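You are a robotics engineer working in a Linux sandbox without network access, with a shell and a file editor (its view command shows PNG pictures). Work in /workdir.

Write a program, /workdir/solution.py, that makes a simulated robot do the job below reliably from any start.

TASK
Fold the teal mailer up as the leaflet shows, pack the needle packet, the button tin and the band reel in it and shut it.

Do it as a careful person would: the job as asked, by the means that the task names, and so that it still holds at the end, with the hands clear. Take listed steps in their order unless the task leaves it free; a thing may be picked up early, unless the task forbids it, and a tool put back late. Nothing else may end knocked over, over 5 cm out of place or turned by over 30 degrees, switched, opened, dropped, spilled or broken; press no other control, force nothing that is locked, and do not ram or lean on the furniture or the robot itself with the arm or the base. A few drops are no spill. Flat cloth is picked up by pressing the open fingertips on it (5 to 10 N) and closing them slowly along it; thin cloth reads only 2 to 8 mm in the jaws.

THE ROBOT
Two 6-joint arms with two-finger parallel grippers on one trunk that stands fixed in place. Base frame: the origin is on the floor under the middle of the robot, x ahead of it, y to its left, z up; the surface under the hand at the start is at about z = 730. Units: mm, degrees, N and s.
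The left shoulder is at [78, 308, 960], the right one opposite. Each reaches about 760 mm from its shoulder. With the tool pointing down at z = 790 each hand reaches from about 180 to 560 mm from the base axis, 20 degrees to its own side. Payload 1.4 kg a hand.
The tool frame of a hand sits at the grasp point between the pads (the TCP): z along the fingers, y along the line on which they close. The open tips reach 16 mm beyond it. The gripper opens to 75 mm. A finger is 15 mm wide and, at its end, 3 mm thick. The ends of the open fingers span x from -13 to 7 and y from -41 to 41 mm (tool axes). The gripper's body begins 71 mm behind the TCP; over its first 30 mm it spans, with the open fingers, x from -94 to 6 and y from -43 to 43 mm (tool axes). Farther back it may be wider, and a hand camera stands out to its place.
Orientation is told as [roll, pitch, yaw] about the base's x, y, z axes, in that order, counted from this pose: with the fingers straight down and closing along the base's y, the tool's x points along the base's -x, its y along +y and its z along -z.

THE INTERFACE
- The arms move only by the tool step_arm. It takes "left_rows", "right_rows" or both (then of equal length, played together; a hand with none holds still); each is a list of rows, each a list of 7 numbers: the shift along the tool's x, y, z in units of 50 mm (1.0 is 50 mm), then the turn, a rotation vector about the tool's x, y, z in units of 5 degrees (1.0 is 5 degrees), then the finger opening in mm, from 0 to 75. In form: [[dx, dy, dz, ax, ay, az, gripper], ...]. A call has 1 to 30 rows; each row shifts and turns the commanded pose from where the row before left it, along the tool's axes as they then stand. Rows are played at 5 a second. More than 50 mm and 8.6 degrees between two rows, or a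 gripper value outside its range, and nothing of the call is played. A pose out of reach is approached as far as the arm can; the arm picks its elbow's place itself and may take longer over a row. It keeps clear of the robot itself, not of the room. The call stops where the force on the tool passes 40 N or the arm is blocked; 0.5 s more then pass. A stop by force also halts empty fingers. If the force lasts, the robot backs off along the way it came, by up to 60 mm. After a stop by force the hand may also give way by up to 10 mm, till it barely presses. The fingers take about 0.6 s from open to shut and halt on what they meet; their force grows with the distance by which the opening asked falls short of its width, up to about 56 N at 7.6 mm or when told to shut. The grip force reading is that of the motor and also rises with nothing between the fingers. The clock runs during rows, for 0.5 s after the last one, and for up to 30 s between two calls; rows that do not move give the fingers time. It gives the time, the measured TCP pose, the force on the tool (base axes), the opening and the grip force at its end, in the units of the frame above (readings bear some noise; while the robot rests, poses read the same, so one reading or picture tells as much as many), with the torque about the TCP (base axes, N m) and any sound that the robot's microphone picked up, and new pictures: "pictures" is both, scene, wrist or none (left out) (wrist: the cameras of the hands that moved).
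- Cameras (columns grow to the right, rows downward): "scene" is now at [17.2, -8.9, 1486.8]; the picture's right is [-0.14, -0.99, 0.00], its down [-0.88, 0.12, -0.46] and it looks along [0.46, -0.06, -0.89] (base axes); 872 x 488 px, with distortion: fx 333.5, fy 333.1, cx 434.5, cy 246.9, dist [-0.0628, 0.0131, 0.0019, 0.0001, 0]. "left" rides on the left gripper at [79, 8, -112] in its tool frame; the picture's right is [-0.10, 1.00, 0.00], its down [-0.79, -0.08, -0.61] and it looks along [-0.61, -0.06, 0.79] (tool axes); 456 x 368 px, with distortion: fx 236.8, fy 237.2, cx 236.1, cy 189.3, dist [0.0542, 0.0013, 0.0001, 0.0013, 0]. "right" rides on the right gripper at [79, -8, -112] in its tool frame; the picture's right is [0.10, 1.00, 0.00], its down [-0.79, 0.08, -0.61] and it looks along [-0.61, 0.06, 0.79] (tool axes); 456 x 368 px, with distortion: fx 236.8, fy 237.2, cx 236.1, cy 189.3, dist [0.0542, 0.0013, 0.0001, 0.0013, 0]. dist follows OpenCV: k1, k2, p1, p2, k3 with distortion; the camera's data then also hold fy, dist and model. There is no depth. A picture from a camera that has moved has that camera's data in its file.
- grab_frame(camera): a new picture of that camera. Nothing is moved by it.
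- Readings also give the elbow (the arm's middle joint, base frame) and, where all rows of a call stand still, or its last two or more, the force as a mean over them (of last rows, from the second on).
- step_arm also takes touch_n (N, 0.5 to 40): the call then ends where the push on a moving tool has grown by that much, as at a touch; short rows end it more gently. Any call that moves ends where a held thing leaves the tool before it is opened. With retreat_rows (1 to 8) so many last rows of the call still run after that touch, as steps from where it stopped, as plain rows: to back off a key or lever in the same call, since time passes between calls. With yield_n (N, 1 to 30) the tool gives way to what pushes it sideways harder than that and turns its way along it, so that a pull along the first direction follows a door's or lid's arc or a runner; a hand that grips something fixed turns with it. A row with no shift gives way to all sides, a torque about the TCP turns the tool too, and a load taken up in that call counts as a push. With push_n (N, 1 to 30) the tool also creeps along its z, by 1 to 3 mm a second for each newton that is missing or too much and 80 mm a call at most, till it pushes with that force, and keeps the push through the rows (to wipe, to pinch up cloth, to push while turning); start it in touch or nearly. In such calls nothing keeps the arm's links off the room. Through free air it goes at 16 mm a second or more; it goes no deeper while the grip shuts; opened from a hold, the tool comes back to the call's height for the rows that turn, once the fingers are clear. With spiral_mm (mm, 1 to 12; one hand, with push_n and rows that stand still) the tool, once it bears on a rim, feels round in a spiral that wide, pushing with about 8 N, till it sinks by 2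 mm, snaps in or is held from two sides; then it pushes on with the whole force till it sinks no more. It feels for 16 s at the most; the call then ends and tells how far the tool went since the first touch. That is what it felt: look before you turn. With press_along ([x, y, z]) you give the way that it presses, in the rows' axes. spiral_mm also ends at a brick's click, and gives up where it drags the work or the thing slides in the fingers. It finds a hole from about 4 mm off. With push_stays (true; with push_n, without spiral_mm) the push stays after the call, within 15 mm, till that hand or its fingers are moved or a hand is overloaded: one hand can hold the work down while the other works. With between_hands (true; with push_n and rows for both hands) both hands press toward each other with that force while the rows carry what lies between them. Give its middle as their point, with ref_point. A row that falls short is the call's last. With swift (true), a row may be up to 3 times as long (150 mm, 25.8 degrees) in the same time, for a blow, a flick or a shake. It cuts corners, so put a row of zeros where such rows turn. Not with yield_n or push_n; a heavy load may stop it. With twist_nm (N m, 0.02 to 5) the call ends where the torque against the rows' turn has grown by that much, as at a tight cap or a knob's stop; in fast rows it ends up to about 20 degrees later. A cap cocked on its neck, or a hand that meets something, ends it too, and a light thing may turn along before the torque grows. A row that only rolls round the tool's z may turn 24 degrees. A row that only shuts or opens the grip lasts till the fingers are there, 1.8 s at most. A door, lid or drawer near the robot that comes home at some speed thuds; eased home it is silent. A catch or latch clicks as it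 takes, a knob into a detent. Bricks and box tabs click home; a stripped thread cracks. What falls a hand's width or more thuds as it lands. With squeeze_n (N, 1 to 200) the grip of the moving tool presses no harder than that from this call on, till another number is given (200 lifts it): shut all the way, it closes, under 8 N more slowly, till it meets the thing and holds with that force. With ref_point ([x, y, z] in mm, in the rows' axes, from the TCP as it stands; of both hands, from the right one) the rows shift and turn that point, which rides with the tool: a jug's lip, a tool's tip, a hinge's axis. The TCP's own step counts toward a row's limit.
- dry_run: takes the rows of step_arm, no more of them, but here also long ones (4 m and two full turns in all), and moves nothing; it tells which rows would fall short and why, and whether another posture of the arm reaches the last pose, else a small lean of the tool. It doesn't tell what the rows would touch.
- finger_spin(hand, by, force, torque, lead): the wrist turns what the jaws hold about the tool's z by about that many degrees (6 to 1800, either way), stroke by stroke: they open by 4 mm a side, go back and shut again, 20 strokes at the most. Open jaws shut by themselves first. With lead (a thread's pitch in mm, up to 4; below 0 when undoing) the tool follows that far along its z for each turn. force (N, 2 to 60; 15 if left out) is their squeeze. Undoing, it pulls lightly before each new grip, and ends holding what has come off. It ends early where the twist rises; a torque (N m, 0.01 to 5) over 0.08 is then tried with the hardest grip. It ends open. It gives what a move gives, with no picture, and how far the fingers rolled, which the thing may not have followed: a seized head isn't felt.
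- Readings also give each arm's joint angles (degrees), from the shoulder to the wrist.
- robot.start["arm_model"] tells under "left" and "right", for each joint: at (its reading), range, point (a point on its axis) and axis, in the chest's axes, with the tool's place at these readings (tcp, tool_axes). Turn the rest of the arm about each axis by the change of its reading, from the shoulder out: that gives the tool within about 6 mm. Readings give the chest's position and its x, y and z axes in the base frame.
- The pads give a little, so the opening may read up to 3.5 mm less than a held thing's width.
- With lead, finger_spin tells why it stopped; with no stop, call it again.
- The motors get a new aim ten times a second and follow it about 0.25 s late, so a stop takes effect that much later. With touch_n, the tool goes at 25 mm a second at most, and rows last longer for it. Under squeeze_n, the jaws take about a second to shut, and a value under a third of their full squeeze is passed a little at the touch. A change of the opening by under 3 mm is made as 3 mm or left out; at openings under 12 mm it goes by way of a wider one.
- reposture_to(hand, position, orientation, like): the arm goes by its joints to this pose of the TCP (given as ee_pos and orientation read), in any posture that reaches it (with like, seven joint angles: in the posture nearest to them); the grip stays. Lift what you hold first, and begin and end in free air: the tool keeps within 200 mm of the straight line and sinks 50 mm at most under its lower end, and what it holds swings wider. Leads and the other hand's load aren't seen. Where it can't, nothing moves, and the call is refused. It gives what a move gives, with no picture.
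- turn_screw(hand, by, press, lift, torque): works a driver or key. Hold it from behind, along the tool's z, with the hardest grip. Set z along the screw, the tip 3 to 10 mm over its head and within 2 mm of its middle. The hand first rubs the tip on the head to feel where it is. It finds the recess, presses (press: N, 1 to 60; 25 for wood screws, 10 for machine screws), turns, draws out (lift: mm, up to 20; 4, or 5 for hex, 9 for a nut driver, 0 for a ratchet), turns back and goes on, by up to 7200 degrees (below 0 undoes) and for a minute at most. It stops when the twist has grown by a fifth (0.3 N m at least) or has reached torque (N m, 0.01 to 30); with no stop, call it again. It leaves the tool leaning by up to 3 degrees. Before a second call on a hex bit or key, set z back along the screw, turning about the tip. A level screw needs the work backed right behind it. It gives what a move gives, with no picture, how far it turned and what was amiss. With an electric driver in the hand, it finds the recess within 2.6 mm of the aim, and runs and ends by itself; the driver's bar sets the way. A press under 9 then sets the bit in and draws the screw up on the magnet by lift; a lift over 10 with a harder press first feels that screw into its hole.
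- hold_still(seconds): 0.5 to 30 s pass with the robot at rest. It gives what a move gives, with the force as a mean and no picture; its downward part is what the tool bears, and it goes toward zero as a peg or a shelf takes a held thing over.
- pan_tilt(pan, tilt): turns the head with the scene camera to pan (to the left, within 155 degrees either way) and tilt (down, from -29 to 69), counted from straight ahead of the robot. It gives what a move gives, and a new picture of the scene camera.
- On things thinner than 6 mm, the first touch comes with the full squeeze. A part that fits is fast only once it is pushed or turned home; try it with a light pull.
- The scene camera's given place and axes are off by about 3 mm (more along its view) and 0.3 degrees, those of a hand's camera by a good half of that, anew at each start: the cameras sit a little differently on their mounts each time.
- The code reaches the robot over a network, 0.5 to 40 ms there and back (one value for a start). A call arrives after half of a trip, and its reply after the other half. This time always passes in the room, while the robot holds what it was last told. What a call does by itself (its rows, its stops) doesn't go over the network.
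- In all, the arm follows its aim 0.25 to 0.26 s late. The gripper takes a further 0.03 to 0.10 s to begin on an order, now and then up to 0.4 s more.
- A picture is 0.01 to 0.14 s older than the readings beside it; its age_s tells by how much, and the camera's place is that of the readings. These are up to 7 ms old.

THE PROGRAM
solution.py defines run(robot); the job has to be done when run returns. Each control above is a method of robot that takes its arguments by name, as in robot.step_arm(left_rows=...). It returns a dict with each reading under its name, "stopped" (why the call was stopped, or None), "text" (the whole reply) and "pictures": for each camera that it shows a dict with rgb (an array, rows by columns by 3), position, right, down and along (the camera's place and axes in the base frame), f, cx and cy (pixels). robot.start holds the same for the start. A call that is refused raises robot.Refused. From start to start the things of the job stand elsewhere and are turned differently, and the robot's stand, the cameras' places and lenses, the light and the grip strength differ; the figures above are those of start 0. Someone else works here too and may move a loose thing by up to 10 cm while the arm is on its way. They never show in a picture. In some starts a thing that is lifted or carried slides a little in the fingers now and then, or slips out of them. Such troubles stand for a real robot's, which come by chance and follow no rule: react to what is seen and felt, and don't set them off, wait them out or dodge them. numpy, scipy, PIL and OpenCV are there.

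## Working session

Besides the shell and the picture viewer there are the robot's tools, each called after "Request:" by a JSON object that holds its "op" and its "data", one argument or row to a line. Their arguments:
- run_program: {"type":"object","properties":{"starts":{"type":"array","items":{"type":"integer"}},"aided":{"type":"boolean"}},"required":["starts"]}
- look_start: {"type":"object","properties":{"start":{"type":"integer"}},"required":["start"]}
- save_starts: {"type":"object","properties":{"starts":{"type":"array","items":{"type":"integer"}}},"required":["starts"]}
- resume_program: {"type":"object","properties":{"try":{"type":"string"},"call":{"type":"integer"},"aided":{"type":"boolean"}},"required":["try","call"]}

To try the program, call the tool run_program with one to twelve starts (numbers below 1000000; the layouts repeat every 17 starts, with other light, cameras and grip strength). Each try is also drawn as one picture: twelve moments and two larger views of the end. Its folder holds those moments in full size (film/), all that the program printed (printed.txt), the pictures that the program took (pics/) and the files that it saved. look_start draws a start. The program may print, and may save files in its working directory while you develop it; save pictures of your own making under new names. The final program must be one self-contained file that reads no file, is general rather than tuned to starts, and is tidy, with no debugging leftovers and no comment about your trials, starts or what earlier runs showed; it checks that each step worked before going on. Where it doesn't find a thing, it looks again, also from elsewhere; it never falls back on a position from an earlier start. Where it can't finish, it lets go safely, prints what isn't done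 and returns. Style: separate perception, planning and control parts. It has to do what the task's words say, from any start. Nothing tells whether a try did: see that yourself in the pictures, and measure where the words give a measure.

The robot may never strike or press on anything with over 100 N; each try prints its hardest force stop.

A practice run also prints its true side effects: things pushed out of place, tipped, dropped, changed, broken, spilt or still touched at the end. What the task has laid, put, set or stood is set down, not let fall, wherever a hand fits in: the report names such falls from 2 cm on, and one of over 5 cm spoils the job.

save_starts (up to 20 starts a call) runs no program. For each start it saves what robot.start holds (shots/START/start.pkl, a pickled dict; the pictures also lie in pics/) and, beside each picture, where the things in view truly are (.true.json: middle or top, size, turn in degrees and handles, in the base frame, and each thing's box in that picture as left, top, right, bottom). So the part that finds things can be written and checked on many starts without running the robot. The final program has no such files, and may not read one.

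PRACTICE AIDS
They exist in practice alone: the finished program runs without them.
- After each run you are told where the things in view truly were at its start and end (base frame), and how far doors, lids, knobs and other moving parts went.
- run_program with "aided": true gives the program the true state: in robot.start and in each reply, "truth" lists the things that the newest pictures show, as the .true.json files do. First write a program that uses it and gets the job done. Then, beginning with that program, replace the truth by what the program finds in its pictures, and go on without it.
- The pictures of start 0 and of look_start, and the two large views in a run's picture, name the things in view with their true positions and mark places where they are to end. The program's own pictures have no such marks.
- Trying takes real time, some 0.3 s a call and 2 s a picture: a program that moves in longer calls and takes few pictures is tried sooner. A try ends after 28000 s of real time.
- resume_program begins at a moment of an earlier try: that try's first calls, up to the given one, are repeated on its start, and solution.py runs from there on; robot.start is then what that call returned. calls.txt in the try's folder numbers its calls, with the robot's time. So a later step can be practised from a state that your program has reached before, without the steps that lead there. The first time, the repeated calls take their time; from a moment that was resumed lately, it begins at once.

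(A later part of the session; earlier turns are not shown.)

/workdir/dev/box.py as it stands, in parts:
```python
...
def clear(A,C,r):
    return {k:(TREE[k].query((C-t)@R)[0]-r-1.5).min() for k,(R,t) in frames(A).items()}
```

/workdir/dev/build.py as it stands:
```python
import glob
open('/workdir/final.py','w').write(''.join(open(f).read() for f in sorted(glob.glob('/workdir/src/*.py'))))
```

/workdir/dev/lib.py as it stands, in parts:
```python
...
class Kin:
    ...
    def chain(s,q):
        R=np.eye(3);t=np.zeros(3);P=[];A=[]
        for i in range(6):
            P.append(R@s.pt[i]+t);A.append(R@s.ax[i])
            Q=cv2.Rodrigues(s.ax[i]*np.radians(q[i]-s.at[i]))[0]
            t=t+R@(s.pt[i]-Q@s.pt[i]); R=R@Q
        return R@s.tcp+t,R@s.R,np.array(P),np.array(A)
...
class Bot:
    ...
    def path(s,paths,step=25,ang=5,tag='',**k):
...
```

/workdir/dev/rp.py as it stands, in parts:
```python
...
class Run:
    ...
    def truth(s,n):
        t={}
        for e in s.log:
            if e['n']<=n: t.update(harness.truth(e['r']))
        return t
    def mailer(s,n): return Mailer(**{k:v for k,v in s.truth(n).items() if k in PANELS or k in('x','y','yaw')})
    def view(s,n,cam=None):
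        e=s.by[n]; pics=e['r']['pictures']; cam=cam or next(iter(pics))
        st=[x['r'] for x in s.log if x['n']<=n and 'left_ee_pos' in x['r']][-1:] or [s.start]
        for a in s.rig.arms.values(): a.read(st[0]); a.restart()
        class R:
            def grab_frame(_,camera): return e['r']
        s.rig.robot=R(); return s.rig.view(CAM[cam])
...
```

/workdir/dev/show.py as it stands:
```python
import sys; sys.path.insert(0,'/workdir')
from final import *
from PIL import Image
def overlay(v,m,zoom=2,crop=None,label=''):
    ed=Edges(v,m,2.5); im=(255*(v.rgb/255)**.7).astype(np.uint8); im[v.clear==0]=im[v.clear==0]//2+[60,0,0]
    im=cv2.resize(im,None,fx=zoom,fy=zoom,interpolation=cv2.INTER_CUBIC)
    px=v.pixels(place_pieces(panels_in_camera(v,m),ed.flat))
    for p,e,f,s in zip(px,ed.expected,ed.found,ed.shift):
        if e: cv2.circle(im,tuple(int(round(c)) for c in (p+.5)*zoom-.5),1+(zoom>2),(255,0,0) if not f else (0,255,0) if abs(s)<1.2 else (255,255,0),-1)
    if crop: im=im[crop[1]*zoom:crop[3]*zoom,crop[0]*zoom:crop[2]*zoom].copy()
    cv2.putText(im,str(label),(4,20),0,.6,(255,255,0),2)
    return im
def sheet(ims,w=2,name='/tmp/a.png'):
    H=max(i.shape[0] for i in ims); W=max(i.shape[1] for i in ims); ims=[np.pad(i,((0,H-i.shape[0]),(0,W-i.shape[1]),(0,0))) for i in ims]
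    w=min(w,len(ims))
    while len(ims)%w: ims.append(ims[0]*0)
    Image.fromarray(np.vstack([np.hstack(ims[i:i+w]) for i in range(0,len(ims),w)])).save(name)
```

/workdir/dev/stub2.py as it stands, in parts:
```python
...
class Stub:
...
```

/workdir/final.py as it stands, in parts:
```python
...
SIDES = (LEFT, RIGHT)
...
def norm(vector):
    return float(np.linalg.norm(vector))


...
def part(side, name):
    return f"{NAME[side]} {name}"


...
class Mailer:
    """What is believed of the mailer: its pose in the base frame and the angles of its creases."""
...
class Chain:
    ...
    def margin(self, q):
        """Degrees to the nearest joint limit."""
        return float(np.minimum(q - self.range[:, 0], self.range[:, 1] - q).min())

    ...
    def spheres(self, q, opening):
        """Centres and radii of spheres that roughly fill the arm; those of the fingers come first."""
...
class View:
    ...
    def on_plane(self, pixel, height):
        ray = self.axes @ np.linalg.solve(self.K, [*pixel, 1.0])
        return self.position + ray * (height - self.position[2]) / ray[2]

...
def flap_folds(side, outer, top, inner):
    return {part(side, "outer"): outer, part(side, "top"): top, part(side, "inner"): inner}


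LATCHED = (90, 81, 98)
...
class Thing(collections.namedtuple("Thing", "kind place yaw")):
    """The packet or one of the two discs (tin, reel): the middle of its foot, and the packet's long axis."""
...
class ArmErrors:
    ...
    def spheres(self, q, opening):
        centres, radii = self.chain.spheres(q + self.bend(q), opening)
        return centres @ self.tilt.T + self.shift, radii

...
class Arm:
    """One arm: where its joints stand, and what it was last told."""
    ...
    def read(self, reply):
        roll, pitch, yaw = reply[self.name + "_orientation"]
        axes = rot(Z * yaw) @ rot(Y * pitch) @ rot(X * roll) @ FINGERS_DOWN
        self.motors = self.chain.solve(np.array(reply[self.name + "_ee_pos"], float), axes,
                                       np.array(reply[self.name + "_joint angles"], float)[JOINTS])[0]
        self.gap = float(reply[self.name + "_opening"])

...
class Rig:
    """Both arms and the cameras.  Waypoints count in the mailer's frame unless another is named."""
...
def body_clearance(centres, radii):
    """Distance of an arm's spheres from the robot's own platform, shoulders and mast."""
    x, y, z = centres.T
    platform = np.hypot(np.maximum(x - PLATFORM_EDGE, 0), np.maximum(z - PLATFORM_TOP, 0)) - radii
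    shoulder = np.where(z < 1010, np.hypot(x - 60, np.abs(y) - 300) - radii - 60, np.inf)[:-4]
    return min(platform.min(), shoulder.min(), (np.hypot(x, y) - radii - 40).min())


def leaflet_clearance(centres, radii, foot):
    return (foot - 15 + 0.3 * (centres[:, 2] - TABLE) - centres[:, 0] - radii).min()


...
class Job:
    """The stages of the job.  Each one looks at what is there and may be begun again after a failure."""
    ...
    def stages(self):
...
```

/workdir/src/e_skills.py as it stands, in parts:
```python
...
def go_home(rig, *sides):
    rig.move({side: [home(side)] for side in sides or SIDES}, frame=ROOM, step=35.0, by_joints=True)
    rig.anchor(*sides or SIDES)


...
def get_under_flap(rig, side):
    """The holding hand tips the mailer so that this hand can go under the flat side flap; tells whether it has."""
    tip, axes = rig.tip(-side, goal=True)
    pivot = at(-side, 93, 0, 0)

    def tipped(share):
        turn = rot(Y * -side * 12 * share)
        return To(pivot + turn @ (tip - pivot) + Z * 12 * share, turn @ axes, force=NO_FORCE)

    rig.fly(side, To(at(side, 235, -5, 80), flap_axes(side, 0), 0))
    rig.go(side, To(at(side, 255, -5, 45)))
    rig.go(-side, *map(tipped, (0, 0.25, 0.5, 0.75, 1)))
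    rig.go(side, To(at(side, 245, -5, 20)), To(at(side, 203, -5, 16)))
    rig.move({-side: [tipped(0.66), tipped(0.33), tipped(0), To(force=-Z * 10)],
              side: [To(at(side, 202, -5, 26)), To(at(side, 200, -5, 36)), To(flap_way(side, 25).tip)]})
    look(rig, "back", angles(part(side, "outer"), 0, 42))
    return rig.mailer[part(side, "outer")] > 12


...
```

```bash
cd /workdir; for s in 21 76 95 131 149 168 186; do echo "=== $s"; grep  "trying\|giving\|STOP.*force\|out of reach\|get_under\|after 30\|tuck_in" runs/077_start$s/out.txt | cut -c1-200;  grep take_stock runs/077_start$s/out.txt | tail -1; done; python3 dev/rp.py 077_start76 470 490
```

```text
=== 21
#328 get_under_flap (405,-4,-91) d(1,-2,0) B=90/89 lo=16/14
#365 get_under_flap (399,2,-91) d(2,-1,0) B=90/89 ro=18/16
#578 tuck_in (390,1,-91) d(2,-1,-1) L=74/75 T=107/101
after 30 s B=91 F=89 L=91 T=88 lw=96 rw=95
#439 take_stock (391,-0,-91) d(2,-1,0) things packet[-0. -2. 11.] tin[-43.  13.  11.] reel[47. 14. 11.] 
=== 76
#340 get_under_flap (368,-1,-90) d(1,-1,-0) B=90/88 lo=25/18
#377 get_under_flap (358,2,-89) d(2,-1,-0) B=90/91 ro=22/17
#387 NOTE right hand out of reach, approached as far as the arm can row 6 (row 6: the arm would meet the robot's body; short by 6.0 mm and 1.0 degrees)
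#388 NOTE right hand out of reach, approached as far as the arm can row 4 (row 4: the arm would meet the robot's body; short by 3.0 mm and 1.0 degrees)
#388 >>> the right hand fell short; trying again
#481 NOTE right hand out of reach, approached as far as the arm can row 5 (row 5: the arm would meet the robot's body; short by 3.0 mm and 1.0 degrees)
#481 >>> the right hand fell short; trying again
#485 NOTE right hand out of reach, approached as far as the arm can row 3 (row 3: the arm would meet the robot's body; short by 10.0 mm and 0.0 degrees)
#501 NOTE right hand out of reach, approached as far as the arm can row 4 (row 4: the arm would meet the robot's body; short by 19.0 mm and 0.0 degrees)
#501 >>> the right hand fell short; giving up
=== 95
#140 STOP stopped in row 5 (left hand): the force on the tool passed its limit at 40 N (the readings are from after the stop); the commanded pose is now the measured one back_wall:2065 start_back_wall
#140 >>> stopped in row 5 (left hand): the force on the tool passed its limit at 40 N (the readings are from after the stop); the commanded pose is now the measured one; trying again
#375 get_under_flap (406,0,269) d(2,0,-1) B=90/88 lo=16/17
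#412 get_under_flap (397,4,269) d(2,0,-1) B=90/89 ro=17/17
#610 tuck_in (393,-0,267) d(2,1,-1) L=71/69 T=100/104
after 30 s B=91 F=89 L=92 T=88 lw=89 rw=90
#486 take_stock (393,2,269) d(3,0,0) things packet[ 1.  2. 11.] tin[-43.  11.  11.] reel[44. 13. 11.] 
=== 131
#328 get_under_flap (396,-1,-91) d(3,-1,0) B=90/88 lbe=94/84 lo=19/19
#367 get_under_flap (392,-2,-90) d(3,-1,-0) B=90/89 ro=17/16
#442 >>> the disc is no longer where it was; trying again
#595 tuck_in (412,-5,-92) d(2,-0,-1) L=70/68 T=105/105
after 30 s B=91 F=89 L=91 T=88 lw=89 rw=89
#466 take_stock (385,-4,-91) d(3,-1,-0) things packet[-2. -1. 11.] tin[-45.  10.  11.] reel[42. 12. 11.] 
=== 149
#336 get_under_flap (395,-4,-90) d(3,1,-0) B=89/88 lbe=91/84 lo=17/16
#373 get_under_flap (395,2,-90) d(3,1,0) B=91/89 ro=19/16
#583 tuck_in (378,-9,-93) d(2,0,-1) L=75/75 T=106/101
after 30 s B=91 F=89 L=91 T=88 lw=95 rw=91
#461 take_stock (390,-6,-91) d(4,1,0) things packet[ 2. -1. 11.] tin[-44.  12.  11.] reel[45. 13. 11.] 
=== 168
#342 get_under_flap (397,-5,-90) d(-0,1,-0) B=89/88 lo=21/16
#379 get_under_flap (396,0,-90) d(1,1,-0) B=91/91 ro=22/15 rt=-2/10
#549 >>> the left hand cannot reach [505.  15. 932.]; trying again
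#558 >>> the left hand cannot reach [505.  15. 932.]; trying again
#567 >>> the left hand cannot reach [505.  14. 932.]; giving up
#450 take_stock (388,0,-92) d(0,1,0) things packet[ 2.  2. 11.] tin[-40.  14.  11.] reel[47. 15. 11.] 
=== 186
#345 get_under_flap (406,-5,-91) d(3,-0,-1) B=89/88 lo=17/17 rbe=97/86
#382 get_under_flap (402,-0,-91) d(3,-0,-0) B=90/89 rbe=97/86 ro=18/17
#582 tuck_in (391,-6,-92) d(3,-2,-2) L=74/75 T=98/102 rbe=97/90
after 30 s B=91 F=89 L=91 T=88 lw=89 rw=91
#456 take_stock (396,-1,-91) d(3,-1,0) things packet[ 2.  1. 11.] tin[-41.   9.  11.] reel[47. 11. 11.] rbe=97/90
470 look:1261  scene
471 hold_lid:1563 l [-48.2  53.5 136.7] e[-0.2 -0.4 -2.8] F[ 0.   0.1 -0.1] o75
472 shut_on_card:1311 l [-48.   52.2 135.8] e[ 0.1 -1.7 -3.6] F[-0.3  0.1  0.3] o2
473 hold_lid:1565 l [-47.7  53.1 136.6] e[ 0.3 -0.8 -2.9] F[-0.5 -0.1 -7.6] o2
474 look:1261  scene
475 roll_flap:1651 r [110.9 -45.6 110.2] e[ 0.8 -0.5  0.3] F[ 0.3 -0.6  1.2] o36
476 roll_flap:1652 r [ 91.2 -13.1  38.8] e[ 1.6 -1.1 -1.1] F[-0.1 -0.3  0.5] o36
477 latch_flap:1676 r [78.2 -7.  11.8] e[ 1.7 -2.  -3.2] F[-0.1 -0.1  0.8] o36
478 latch_flap:1679 
479 after_stop:1023 
480 after_stop:1023 r [89.  -5.7 38. ] e[-1.1 -0.7  0.1] F[ 0.1  0.4 -0.4] o9
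481 latch_flap:1680 
482 withdraw:2177 l [-48.7  54.9 136.5] e[-0.7 -1.7 -2.9] F[0.1 0.3 0.3] o2 | r [89.6 -4.6 37.4] e[-0.6  0.5 12.8] F[ -2.1   6.  -11. ] o9
483 withdraw:2182 l [-48.9  55.3 137. ] e[-0.9 -1.2 -2.4] F[-0.1  0.   0.6] o27 | r [91.  -5.8 25.8] e[ 0.9 -0.6  1.3] F[-0.6  1.2 -2.5] o34
484 withdraw:2188 l [-111.5   55.6  190.3] e[-2.8 -1.1 -4.1] F[-0.3 -0.7  1.1] o27
485 withdraw:2188 
486 withdraw:2188 r [ 90.6 -23.5  70.2] e[ 0.4  4.6 -7.1] F[ 2.1 -5.9 10.7] o34
487 go_home:1286 l [-401.1  -26.   232.5] e[-0.8 -3.2  2.5] F[ 0.3  0.5 -0.9] o75 | r [400.8  -9.2 220.9] e[ 1.2  2.8 -9.1] F[-0.5 -1.4  6.9] o75
488 anchor:906 
489 anchor:906 
490 stand_by:1528 l [-250.5  -25.   136.3] e[-0.5  0.   1.3] F[ 0.3  0.1 -0.1] o75 | r [252.2 -25.  135.8] e[2.2 0.  0.9] F[-1.4  0.6 -2.2] o75
```

```bash
cd /workdir && sed -i 's/return rig.mailer\[part(side, "outer")\] > 12/return rig.mailer[part(side, "outer")] > 8/' src/e_skills.py && python3 dev/build.py && cat > dev/scan.py <<'E'
"""feasible box places per stage: scan.py stage... ; prints joint margin/body clearance/leaflet distance"""
import sys; sys.argv,ARG=sys.argv[:1],sys.argv[1:]
exec(open('/workdir/dev/stub2.py').read().split("FOOT=")[0])
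import copy
Rig.play=pl
row=Arm.row; M={}
def row2(s,*a):
    r=row(s,*a); C,rad=s.chain.spheres(s.command,s.opening)
    M['j']=min(M.get('j',99),s.chain.margin(s.goal)); M['b']=min(M.get('b',99),body_clearance(C,rad))
    C,rad=s.chain.spheres(s.goal,s.opening); M['l']=max(M.get('l',0),-leaflet_clearance(C,rad,0))
    return r
Arm.row=row2
start=pickle.load(open('/workdir/shots/3/start.pkl','rb'))
def state(i):
    f={'front':88,'back':85}
    for k,(w,s) in enumerate([(w,s) for w in('front','back') for s in SIDES]): f[part(s,w+' ear')]=86 if i>4+k else -15
    for k,s in enumerate(SIDES):
        if i>8+k: f.update(flap_folds(s,*LATCHED)); f['back']=89
        if i>12+k: f[part(s,'wing')]=91
    if i>11: f['tuck']=66
    return f
Job.put_box_in_place=lambda s:None
YS=eval(os.environ.get('YS','[(0,0)]')); XS=eval(os.environ.get('XS','range(360,441,10)'))
for i in map(int,ARG):
  for y,yaw in YS:
    out=[]
    for x in XS:
        s=Stub(start); job=Job(Rig(s)); s.rig=job.rig; job.rig.mailer=job.rig.work_pose=Mailer(x=x,y=y,yaw=-90.+yaw,**state(i)); W[:]=[job,0,i,0]
        job.all=job.things=[Thing('packet',np.r_[430,-330,730.],0),Thing('disc',np.r_[330,-330,730.],0),Thing('disc',np.r_[330,330,730.],0)]
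        go_home(job.rig); M.clear()
        try: job.stages()[i][1](); out.append(f"{x}:j{M['j']:.0f} b{M['b']:.0f} l{M['l']:.0f}")
        except Failed as e: out.append(f'{x}:X '+[f.name for f in traceback.extract_tb(e.__traceback__) if f.name not in('go','fly','move','steps','reach','<dictcomp>','approach')][-1])
    print(i,(y,yaw),' | '.join(out),flush=True)
E
(python3 dev/scan.py 4 6 9 10 > /tmp/s1 & python3 dev/scan.py 11 12 14 > /tmp/s2; wait; cat /tmp/s1 /tmp/s2)
```

```text
4 (0, 0) 360:j2 b5 l434 | 370:j4 b11 l444 | 380:j6 b18 l455 | 390:j8 b27 l465 | 400:j10 b34 l475 | 410:j12 b41 l486 | 420:j15 b49 l496 | 430:j17 b57 l506 | 440:j19 b66 l516
6 (0, 0) 360:j23 b69 l585 | 370:j23 b77 l595 | 380:j23 b87 l605 | 390:j22 b96 l615 | 400:j21 b99 l625 | 410:j19 b99 l634 | 420:j15 b99 l644 | 430:X fold_ear | 440:X fold_ear
9 (0, 0) 360:j19 b2 l450 | 370:j18 b12 l460 | 380:j18 b21 l470 | 390:j18 b31 l480 | 400:j18 b40 l490 | 410:j18 b49 l500 | 420:j18 b59 l510 | 430:j18 b68 l520 | 440:j18 b78 l530
10 (0, 0) 360:j21 b10 l456 | 370:j21 b20 l456 | 380:j21 b30 l456 | 390:j21 b37 l456 | 400:j21 b37 l456 | 410:j21 b37 l464 | 420:j21 b37 l474 | 430:j21 b37 l484 | 440:j21 b37 l494
11 (0, 0) 360:j2 b53 l461 | 370:j2 b51 l471 | 380:j3 b50 l480 | 390:j2 b55 l490 | 400:j3 b58 l500 | 410:j5 b65 l510 | 420:j7 b71 l520 | 430:j9 b79 l530 | 440:j11 b87 l540
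12 (0, 0) 360:j9 b47 l543 | 370:j11 b57 l553 | 380:j13 b66 l563 | 390:j16 b76 l573 | 400:j18 b86 l583 | 410:j16 b96 l593 | 420:j13 b99 l603 | 430:j10 b99 l613 | 440:j5 b99 l623
14 (0, 0) 360:j9 b68 l574 | 370:j9 b77 l584 | 380:j9 b86 l594 | 390:j9 b95 l604 | 400:j9 b99 l614 | 410:X crease_lid | 420:X crease_lid | 430:X crease_lid | 440:X crease_lid
```

```bash
cd /workdir && python3 dev/rp.py 077_start95 136 141; grep -n "^#1[34]" runs/077_start95/out.txt | cut -c1-200; python3 dev/rp.py 077_start131 433 443; grep -h "inspect" runs/077_start168/out.txt | cut -c1-60 | tr '\n' ';'
```

```text
136 work_under_edge:1363 r [ 88.2 232.7  41.2] e[-0.4 -1.3  1.2] F[0.1 0.1 0.7] o75
137 look:1261  scene
138 look:1261  right
139 work_under_edge:1371 r [ 86.1 232.2  -0.4] e[-0.5 -1.7 -0.4] F[ 0.1  0.1 -0.4] o75
140 work_under_edge:1371 
141 withdraw:2177 l [-6.8  4.8  6. ] e[-0.   0.2  0. ] F[-0.  -0.1  0.1] o70 | r [ 40.3 226.4   7.9] e[ 0.   0.1 -0.1] F[ 0. -0.  0.] o75
15:#131 back_wall (342,-2,239) d(-0,1,-1) B=0/-0 lbe=-1/0 rbe=-0/0
16:#134 approach (342,-2,239) d(-0,1,-1) B=0/-0
17:#138 work_under_edge (342,-2,239) d(0,1,-1) 
18:#140 STOP stopped in row 5 (left hand): the force on the tool passed its limit at 40 N (the readings are from after the stop); the commanded pose is now the measured one back_wall:2065 start_back_w
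19:#140 NOTE stopped in row 5 (left hand) the force on the tool passed its limit at 40 N (the readings are from after the stop); the commanded pose is now the measured one
20:#140 >>> stopped in row 5 (left hand): the force on the tool passed its limit at 40 N (the readings are from after the stop); the commanded pose is now the measured one; trying again
21:#148 back_wall (343,-3,240) d(-1,1,-0) B=0/0 lbe=-1/0 rbe=-0/0
433 pack:1932 l [-47.9  12.6  15.1] e[-2.8 -0.3 -0.1] F[0.2 0.1 0.4] o48
434 pack:1933 l [-46.6  11.9  12.8] e[-1.6 -1.   0.7] F[0.1 0.3 0. ] o48
435 pack:1935 l [-188.8  -24.9  126.8] e[1.2 0.1 1.8] F[-0.   0.5 -1.3] o58
436 go_home:1286 l [-405.3  -52.6  228. ] e[-1.9 -0.8 -2. ] F[0.3 0.1 0.5] o75 | r [397.4 -38.2 228.2] e[ 1.   0.1 -1.8] F[-0.1  0.   0.5] o75
437 look:1261  scene
438 find_things:2014  scene
439 pick_up:1851 r [442.3   9.4  98.6] e[-1.  -0.4 -1.4] F[ 0.1 -0.2  1.2] o75
440 pick_up:1852 r [442.8   7.   55.2] e[-0.5 -2.8  0.2] F[-0.  -0.1  1.7] o75
441 seek:1840  right
442 seek:1840  scene
443 withdraw:2177 l [-405.1  -52.4  228.1] e[-1.7 -0.5 -1.9] F[0.2 0.1 0.4] o75 | r [442.8   7.   55.2] e[-0.5 -2.8  0.2] F[ 0.  -0.1  1.3] o75
#215 inspect (441,-1,-88) d(-1,2,-0) F=86/86 B=81/81 lfe=-11;#242 inspect (408,-1,-90) d(0,1,-0) F=87/86 B=80/80 lfe=90/8;#246 inspect (408,-1,-90) d(-0,1,-0) F=87/86 B=80/80 rfe=-11;#272 inspect (405,-1,-90) d(-1,1,0) F=88/86 B=79/79 rfe=91/8;#276 inspect (405,-1,-90) d(-1,1,0) F=88/86 B=79/79 lbe=-5/-;#299 inspect (402,-3,-90) d(-1,1,0) F=87/86 B=85/84 lbe=85/8;#303 inspect (402,-3,-90) d(-1,1,0) F=88/86 B=85/84 rbe=-8/-;#326 inspect (398,-2,-90) d(-1,1,0) F=87/86 B=85/84 rbe=83/8;#330 inspect (398,-2,-90) d(-1,1,0) F=87/86 B=85/84 lo=1/0 l;#363 inspect (392,-2,-90) d(-2,1,0) F=90/88 B=90/91 lo=89/90;#367 inspect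 (393,-2,-90) d(-1,1,0) F=90/88 B=90/91 ro=3/1 r;#397 inspect (389,-3,-90) d(0,1,-0) F=90/89 B=90/89 ro=90/90;#455 inspect (387,-0,-92) d(-1,1,0) L=-1/-1 T=-0/0;#479 inspect (386,-0,-92) d(-0,1,-0) L=0/0 T=60/60;#483 inspect (385,-1,-92) d(-1,0,-0) L=-0/0 T=61/60 lw=1/1;#517 inspect (411,-1,-90) d(-1,1,-0) L=-0/-0 T=60/60 lw=90/8;#521 inspect (411,-1,-90) d(-1,1,-0) L=0/-0 T=59/60 rw=1/0;#545 inspect (414,-1,-90) d(-0,1,0) L=0/-0 T=60/60 rw=89/87;#549 inspect (414,-1,-90) d(-0,1,0) B=91/90 L=-1/-0 T=61/60;#558 inspect (413,-1,-90) d(-1,1,0) B=91/90 L=-1/-0 T=61/60;#567 inspect (413,-1,-90) d(-1,1,0) B=91/90 L=-1/-0 T=61/60;
```

```bash
cd /workdir && python3 - <<'E'
import sys; sys.path.insert(0,'dev')
from rp import *
r=Run('077_start76'); print(r.job.foot)
n=[e['n'] for e in r.log if e['call']=='grab_frame'][0]; v=r.view(n)
for p in ((355,174),(547,177)): print(v.on_plane(p,730))
# top corners: lean such that the width is the same
for h in (150,200,250,280,300): 
    a,b=v.on_plane((341,20),730+h),v.on_plane((572,24),730+h); print(h,a,b,norm(a-b))
r=Run('077_start131')
for n in (438,441,442,449,450): 
    if n in r.by and 'truth' in r.by[n]['r']: print(n,r.by[n]['where'],r.truth(n).get('band reel'))
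ims=[]
for n in (438,441,442):
    v=r.view(n); ims.append(overlay(v,r.mailer(n),2,(440,130,800,400) if n!=441 else None,n))
sheet(ims,3)
import glob
for d in sorted(glob.glob('runs/07[67]_*')):
    r=Run(d[5:]); L=[(round(max(norm(e['r'][h+'_wrist_force']) for h in('left','right'))),e['where'].split()[-1].split(':')[0]) for e in r.log if 'left_wrist_force' in e['r'] and e['where']]
    best={}
    for f,w in L: best[w]=max(best.get(w,0),f)
    print(d[5:],{w:f for w,f in best.items() if f>=29})
E
```

```text
599.0
[598.5 172.5 730. ]
[ 590.2 -246.5  730. ]
150 [907.9 205.7 880. ] [ 894.1 -304.1  880. ] 509.9711881952843
200 [833.6 188.3 930. ] [ 820.9 -278.6  930. ] 467.0934829096612
250 [759.3 171.  980. ] [ 747.8 -253.1  980. ] 424.215777624038
280 [ 714.7  160.6 1010. ] [ 703.9 -237.8 1010. ] 398.48915445266414
300 [ 685.   153.7 1030. ] [ 674.6 -227.5 1030. ] 381.3380723384149
438 pack:2136 take_stock:2126 find_things:2014 (array([ 386., -450.,  738.]), 95.0, 0)
441 pack:1922 pick_up:1853 seek:1840 (array([ 476., -446.,  738.]), 95.0, 0)
442 pack:1922 pick_up:1853 seek:1840 (array([ 481., -445.,  738.]), 95.0, 0)
449 pack:2136 take_stock:2125 look:1261 (array([ 481., -445.,  738.]), 95.0, 0)
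450 pack:2136 take_stock:2126 find_things:2014 (array([ 481., -445.,  738.]), 95.0, 0)
076_start113 {}
076_start21 {}
076_start40 {}
076_start58 {'set_down': 29}
076_start76 {}
076_start95 {'press_down': 34, 'work_under_edge': 35, 'swing_lid': 35}
077_start131 {}
077_start149 {}
077_start168 {}
077_start186 {}
077_start21 {}
077_start76 {}
077_start95 {}
```

View /tmp/a.png

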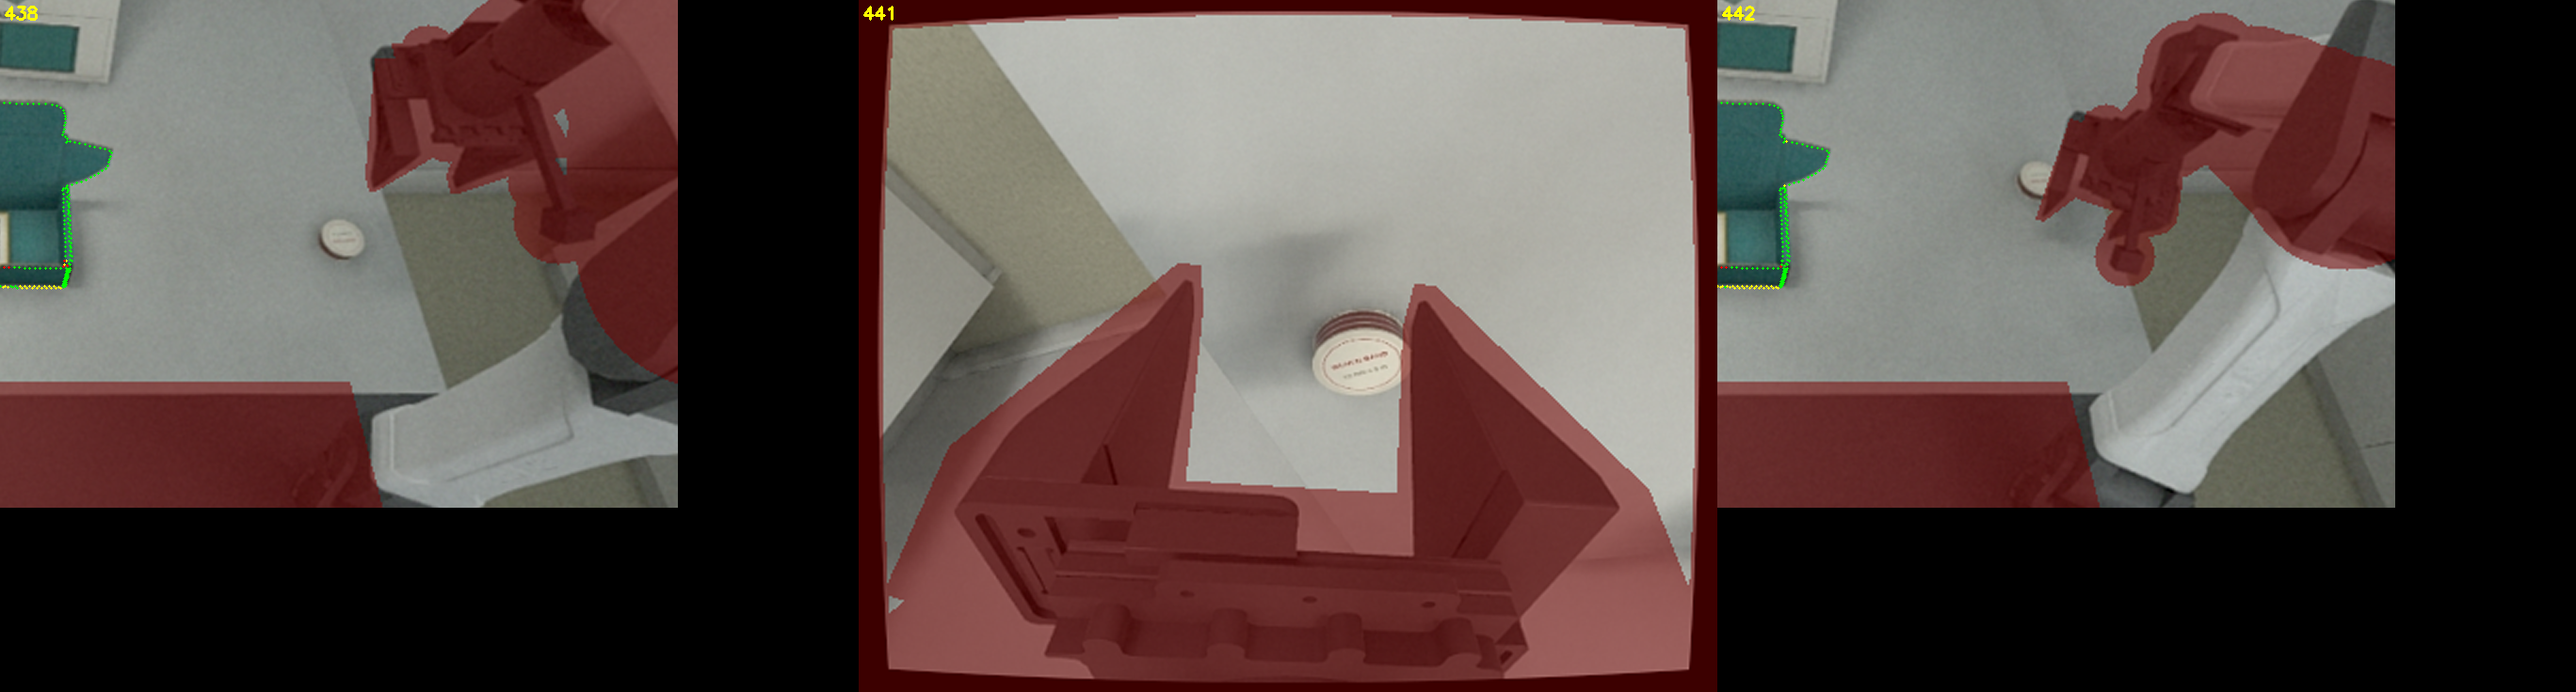

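```bash
cd /workdir; ls; wc -l src/*.py; cat solution.py; cat dev/mk.sh; cat dev/harness.py
```

```text
__pycache__
dev
final.py
pics
runs
shots
solution.py
src
start0
   246 src/a_geometry.py
   331 src/b_perception.py
   127 src/b_things.py
    96 src/b_zcal.py
   239 src/c_control.py
   212 src/d_planning.py
   583 src/e_skills.py
   102 src/f_things.py
   279 src/g_job.py
  2215 total
import sys; sys.path.insert(0,'/workdir/dev')
from harness import *
WATCH.update(''.split())
run=runner(0,99,prev=None,tries=3)
#!/bin/bash
# mk.sh first last [prev] [tries] [watched functions]
cd /workdir; python3 dev/build.py
cat > solution.py <<F
import sys; sys.path.insert(0,'/workdir/dev')
from harness import *
WATCH.update('$5'.split())
run=runner($1,$2,prev=${3:-None},tries=${4:-None})
F
python3 -c "import solution" && echo built
"""dev only: runs the job with logging, truth comparison and stage snapshots"""
import sys,pickle,traceback,builtins,time,copy,importlib.util,os; sys.path.insert(0,'/workdir')
import numpy as np
np.set_printoptions(precision=1,suppress=True,linewidth=200)
import final as F
_f=[None]
def Pr(*a):
    if _f[0] is None: _f[0]=open('out.txt','w')
    builtins.print(*a,file=_f[0],flush=True)
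TN={'front wall':'front','back wall':'back','lid':'lid','tuck flap':'tuck'}
for h in('left','right'):
    for a,b in {'front ear':'front ear','back ear':'back ear','outer wall':'outer','wall top':'top','inner wall':'inner','lid wing':'wing'}.items(): TN[f'{h} {a}']=f'{h} {b}'
short=lambda n:''.join(w[0] for w in n.split()) if ' ' in n else n[0].upper()
def truth(r):
    v={}
    for t in r.get('truth',[]):
        n=t['name']
        if n=='teal mailer': v.update(x=t['centre'][0],y=t['centre'][1],yaw=t['yaw'],tilt=t['tilt'])
        elif n.startswith('teal mailer ') and n[12:] in TN: v[TN[n[12:]]]=ANG(t)
        elif n in('needle packet','button tin','band reel'): v[n]=(np.array(t['centre']),t['yaw'],t['tilt'])
    return v
def ANG(t): return t.get('now',0)
WATCH=set(); SHOW=['back','front','lid','tuck','left wing','right wing']
class Tap:
    def __init__(s,robot,n=0): s.rb=robot; s.start=robot.start; s.Refused=robot.Refused; s.log=[]; s.n=n; s.rig=None; s.true={}; s.t=0
    def __getattr__(s,name):
        def call(**k):
            watch=name=='step_arm' and any(f.name in WATCH for f in traceback.extract_stack())
            if watch: k['pictures']='scene'
            r=getattr(s.rb,name)(**k); s.n+=1; s.t=r.get('time',s.t); s.true.update(truth(r))
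            fr=[f for f in traceback.extract_stack()[:-1] if f.filename.endswith('final.py') and f.name not in('play','move','go','fly','view','<listcomp>','attempt','run','take','wait')]
            s.log.append(dict(n=s.n,call=name,r={a:b for a,b in r.items() if a!='text'},where=' '.join(f'{f.name}:{f.lineno}' for f in fr[-3:]),mailer=s.rig and s.rig.mailer.values))
            if watch:
                t=s.true; s.log[-1]['true']=dict(t)
                Pr(f"#{s.n} t={s.t:.0f} true ({t['x']:.0f},{t['y']:.0f},{t['yaw']:.0f}) tilt {t['tilt']:.0f}",' '.join(f"{short(n)}={t.get(n,np.nan):.0f}" for n in SHOW))
            if r.get('stopped'): Pr(f'#{s.n} STOP',r['stopped'],s.log[-1]['where'])
            for a in r:
                if a=='heard' or ' hand' in a: Pr(f'#{s.n} NOTE',a,r[a])
            return r
        return call
def instrument(tap,verbose):
    look=F.look
    def look2(rig,*c,**k):
        try: return look(rig,*c,**k)
        finally:
            m=rig.mailer; t=tap.true; c=[k for x in c for k in([x] if isinstance(x,str) else x[0])]; who=traceback.extract_stack()[-2].name
            d=f"d({m['x']-t['x']:.0f},{m['y']-t['y']:.0f},{F.wrap(m.yaw-t['yaw']):.0f})" if 'x' in t else ''
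            if who=='take_stock': d+=' things '+' '.join(f"{n.split()[1]}{m.local(t[n][0]).round()}" for n in('needle packet','button tin','band reel') if n in t)
            Pr(f"#{tap.n} {who} ({m['x']:.0f},{m['y']:.0f},{m.yaw:.0f}) {d}",' '.join(f"{short(n)}={m[n]:.0f}/{t.get(n,np.nan):.0f}" for n in F.PANELS if n in c or abs(m[n]-t.get(n,m[n]))>(11 if n[-3:] in('top','ner') else 7)))
    F.look=look2
    mv=F.Rig.move
    def move(s,paths,fingers=None,*a,**k):
        r=mv(s,paths,fingers,*a,**k); info={}
        for h in paths:
            f=(fingers or {}).get(h,0); p=s.tip(h,f)[0]; info[h]=(p,p-s.tip(h,f,True)[0],s.push(h,f),s.arms[h].gap)
        tap.log[-1]['info']=info
        return r
    F.Rig.move=move
    def pr(*a): Pr(f'#{tap.n} >>>',*a); builtins.print(*a)
    F.print=pr
def runner(first=0,last=99,prev=None,extra=None,verbose=0,tries=None):
    """prev: run folder whose snapshot before stage `first` is resumed"""
    def run(robot):
        tap=Tap(robot); instrument(tap,verbose); snaps={}
        if prev:
            snaps=pickle.load(open(f'/workdir/runs/{prev}/snaps.pkl','rb')); tap.n,blob=snaps[first]; job=pickle.loads(blob); job.rig.robot=tap; snaps={k:v for k,v in snaps.items() if k<=first}; fresh=F.Job(F.Rig(tap)); job.__dict__={**fresh.__dict__,**job.__dict__}; job.rig.__dict__={**fresh.rig.__dict__,'work_pose':F.Mailer(x=412.,yaw=-90.),**job.rig.__dict__}
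        else: job=F.Job(F.Rig(tap))
        tap.rig=job.rig
        def snap(i):
            job.rig.robot=None; keep=job.sightings
            if i>1: job.sightings=[]
            snaps[i]=(tap.n,pickle.dumps(job)); job.rig.robot=tap; job.sightings=keep
        try:
            for i,(name,stage) in enumerate(job.stages()):
                if first<=i<=last:
                    snap(i); Pr(f'== {i} {name} from #{tap.n} t={tap.t:.0f}'); F.attempt(job.rig,stage,*([tries] if tries else [])); snap(i+1)
            if extra: extra(job,tap)
            if last>=14:
                tap.hold_still(seconds=30); tap.grab_frame(camera='scene'); Pr('after 30 s', ' '.join(f"{short(n)}={tap.true.get(n,np.nan):.0f}" for n in SHOW))
            Pr(f'== end #{tap.n} t={tap.t:.0f}')
        except Exception: Pr(traceback.format_exc()[-500:])
        finally:
            pickle.dump(dict(start=tap.start,log=tap.log),open('log.pkl','wb')); pickle.dump(snaps,open('snaps.pkl','wb'))
    return run
```

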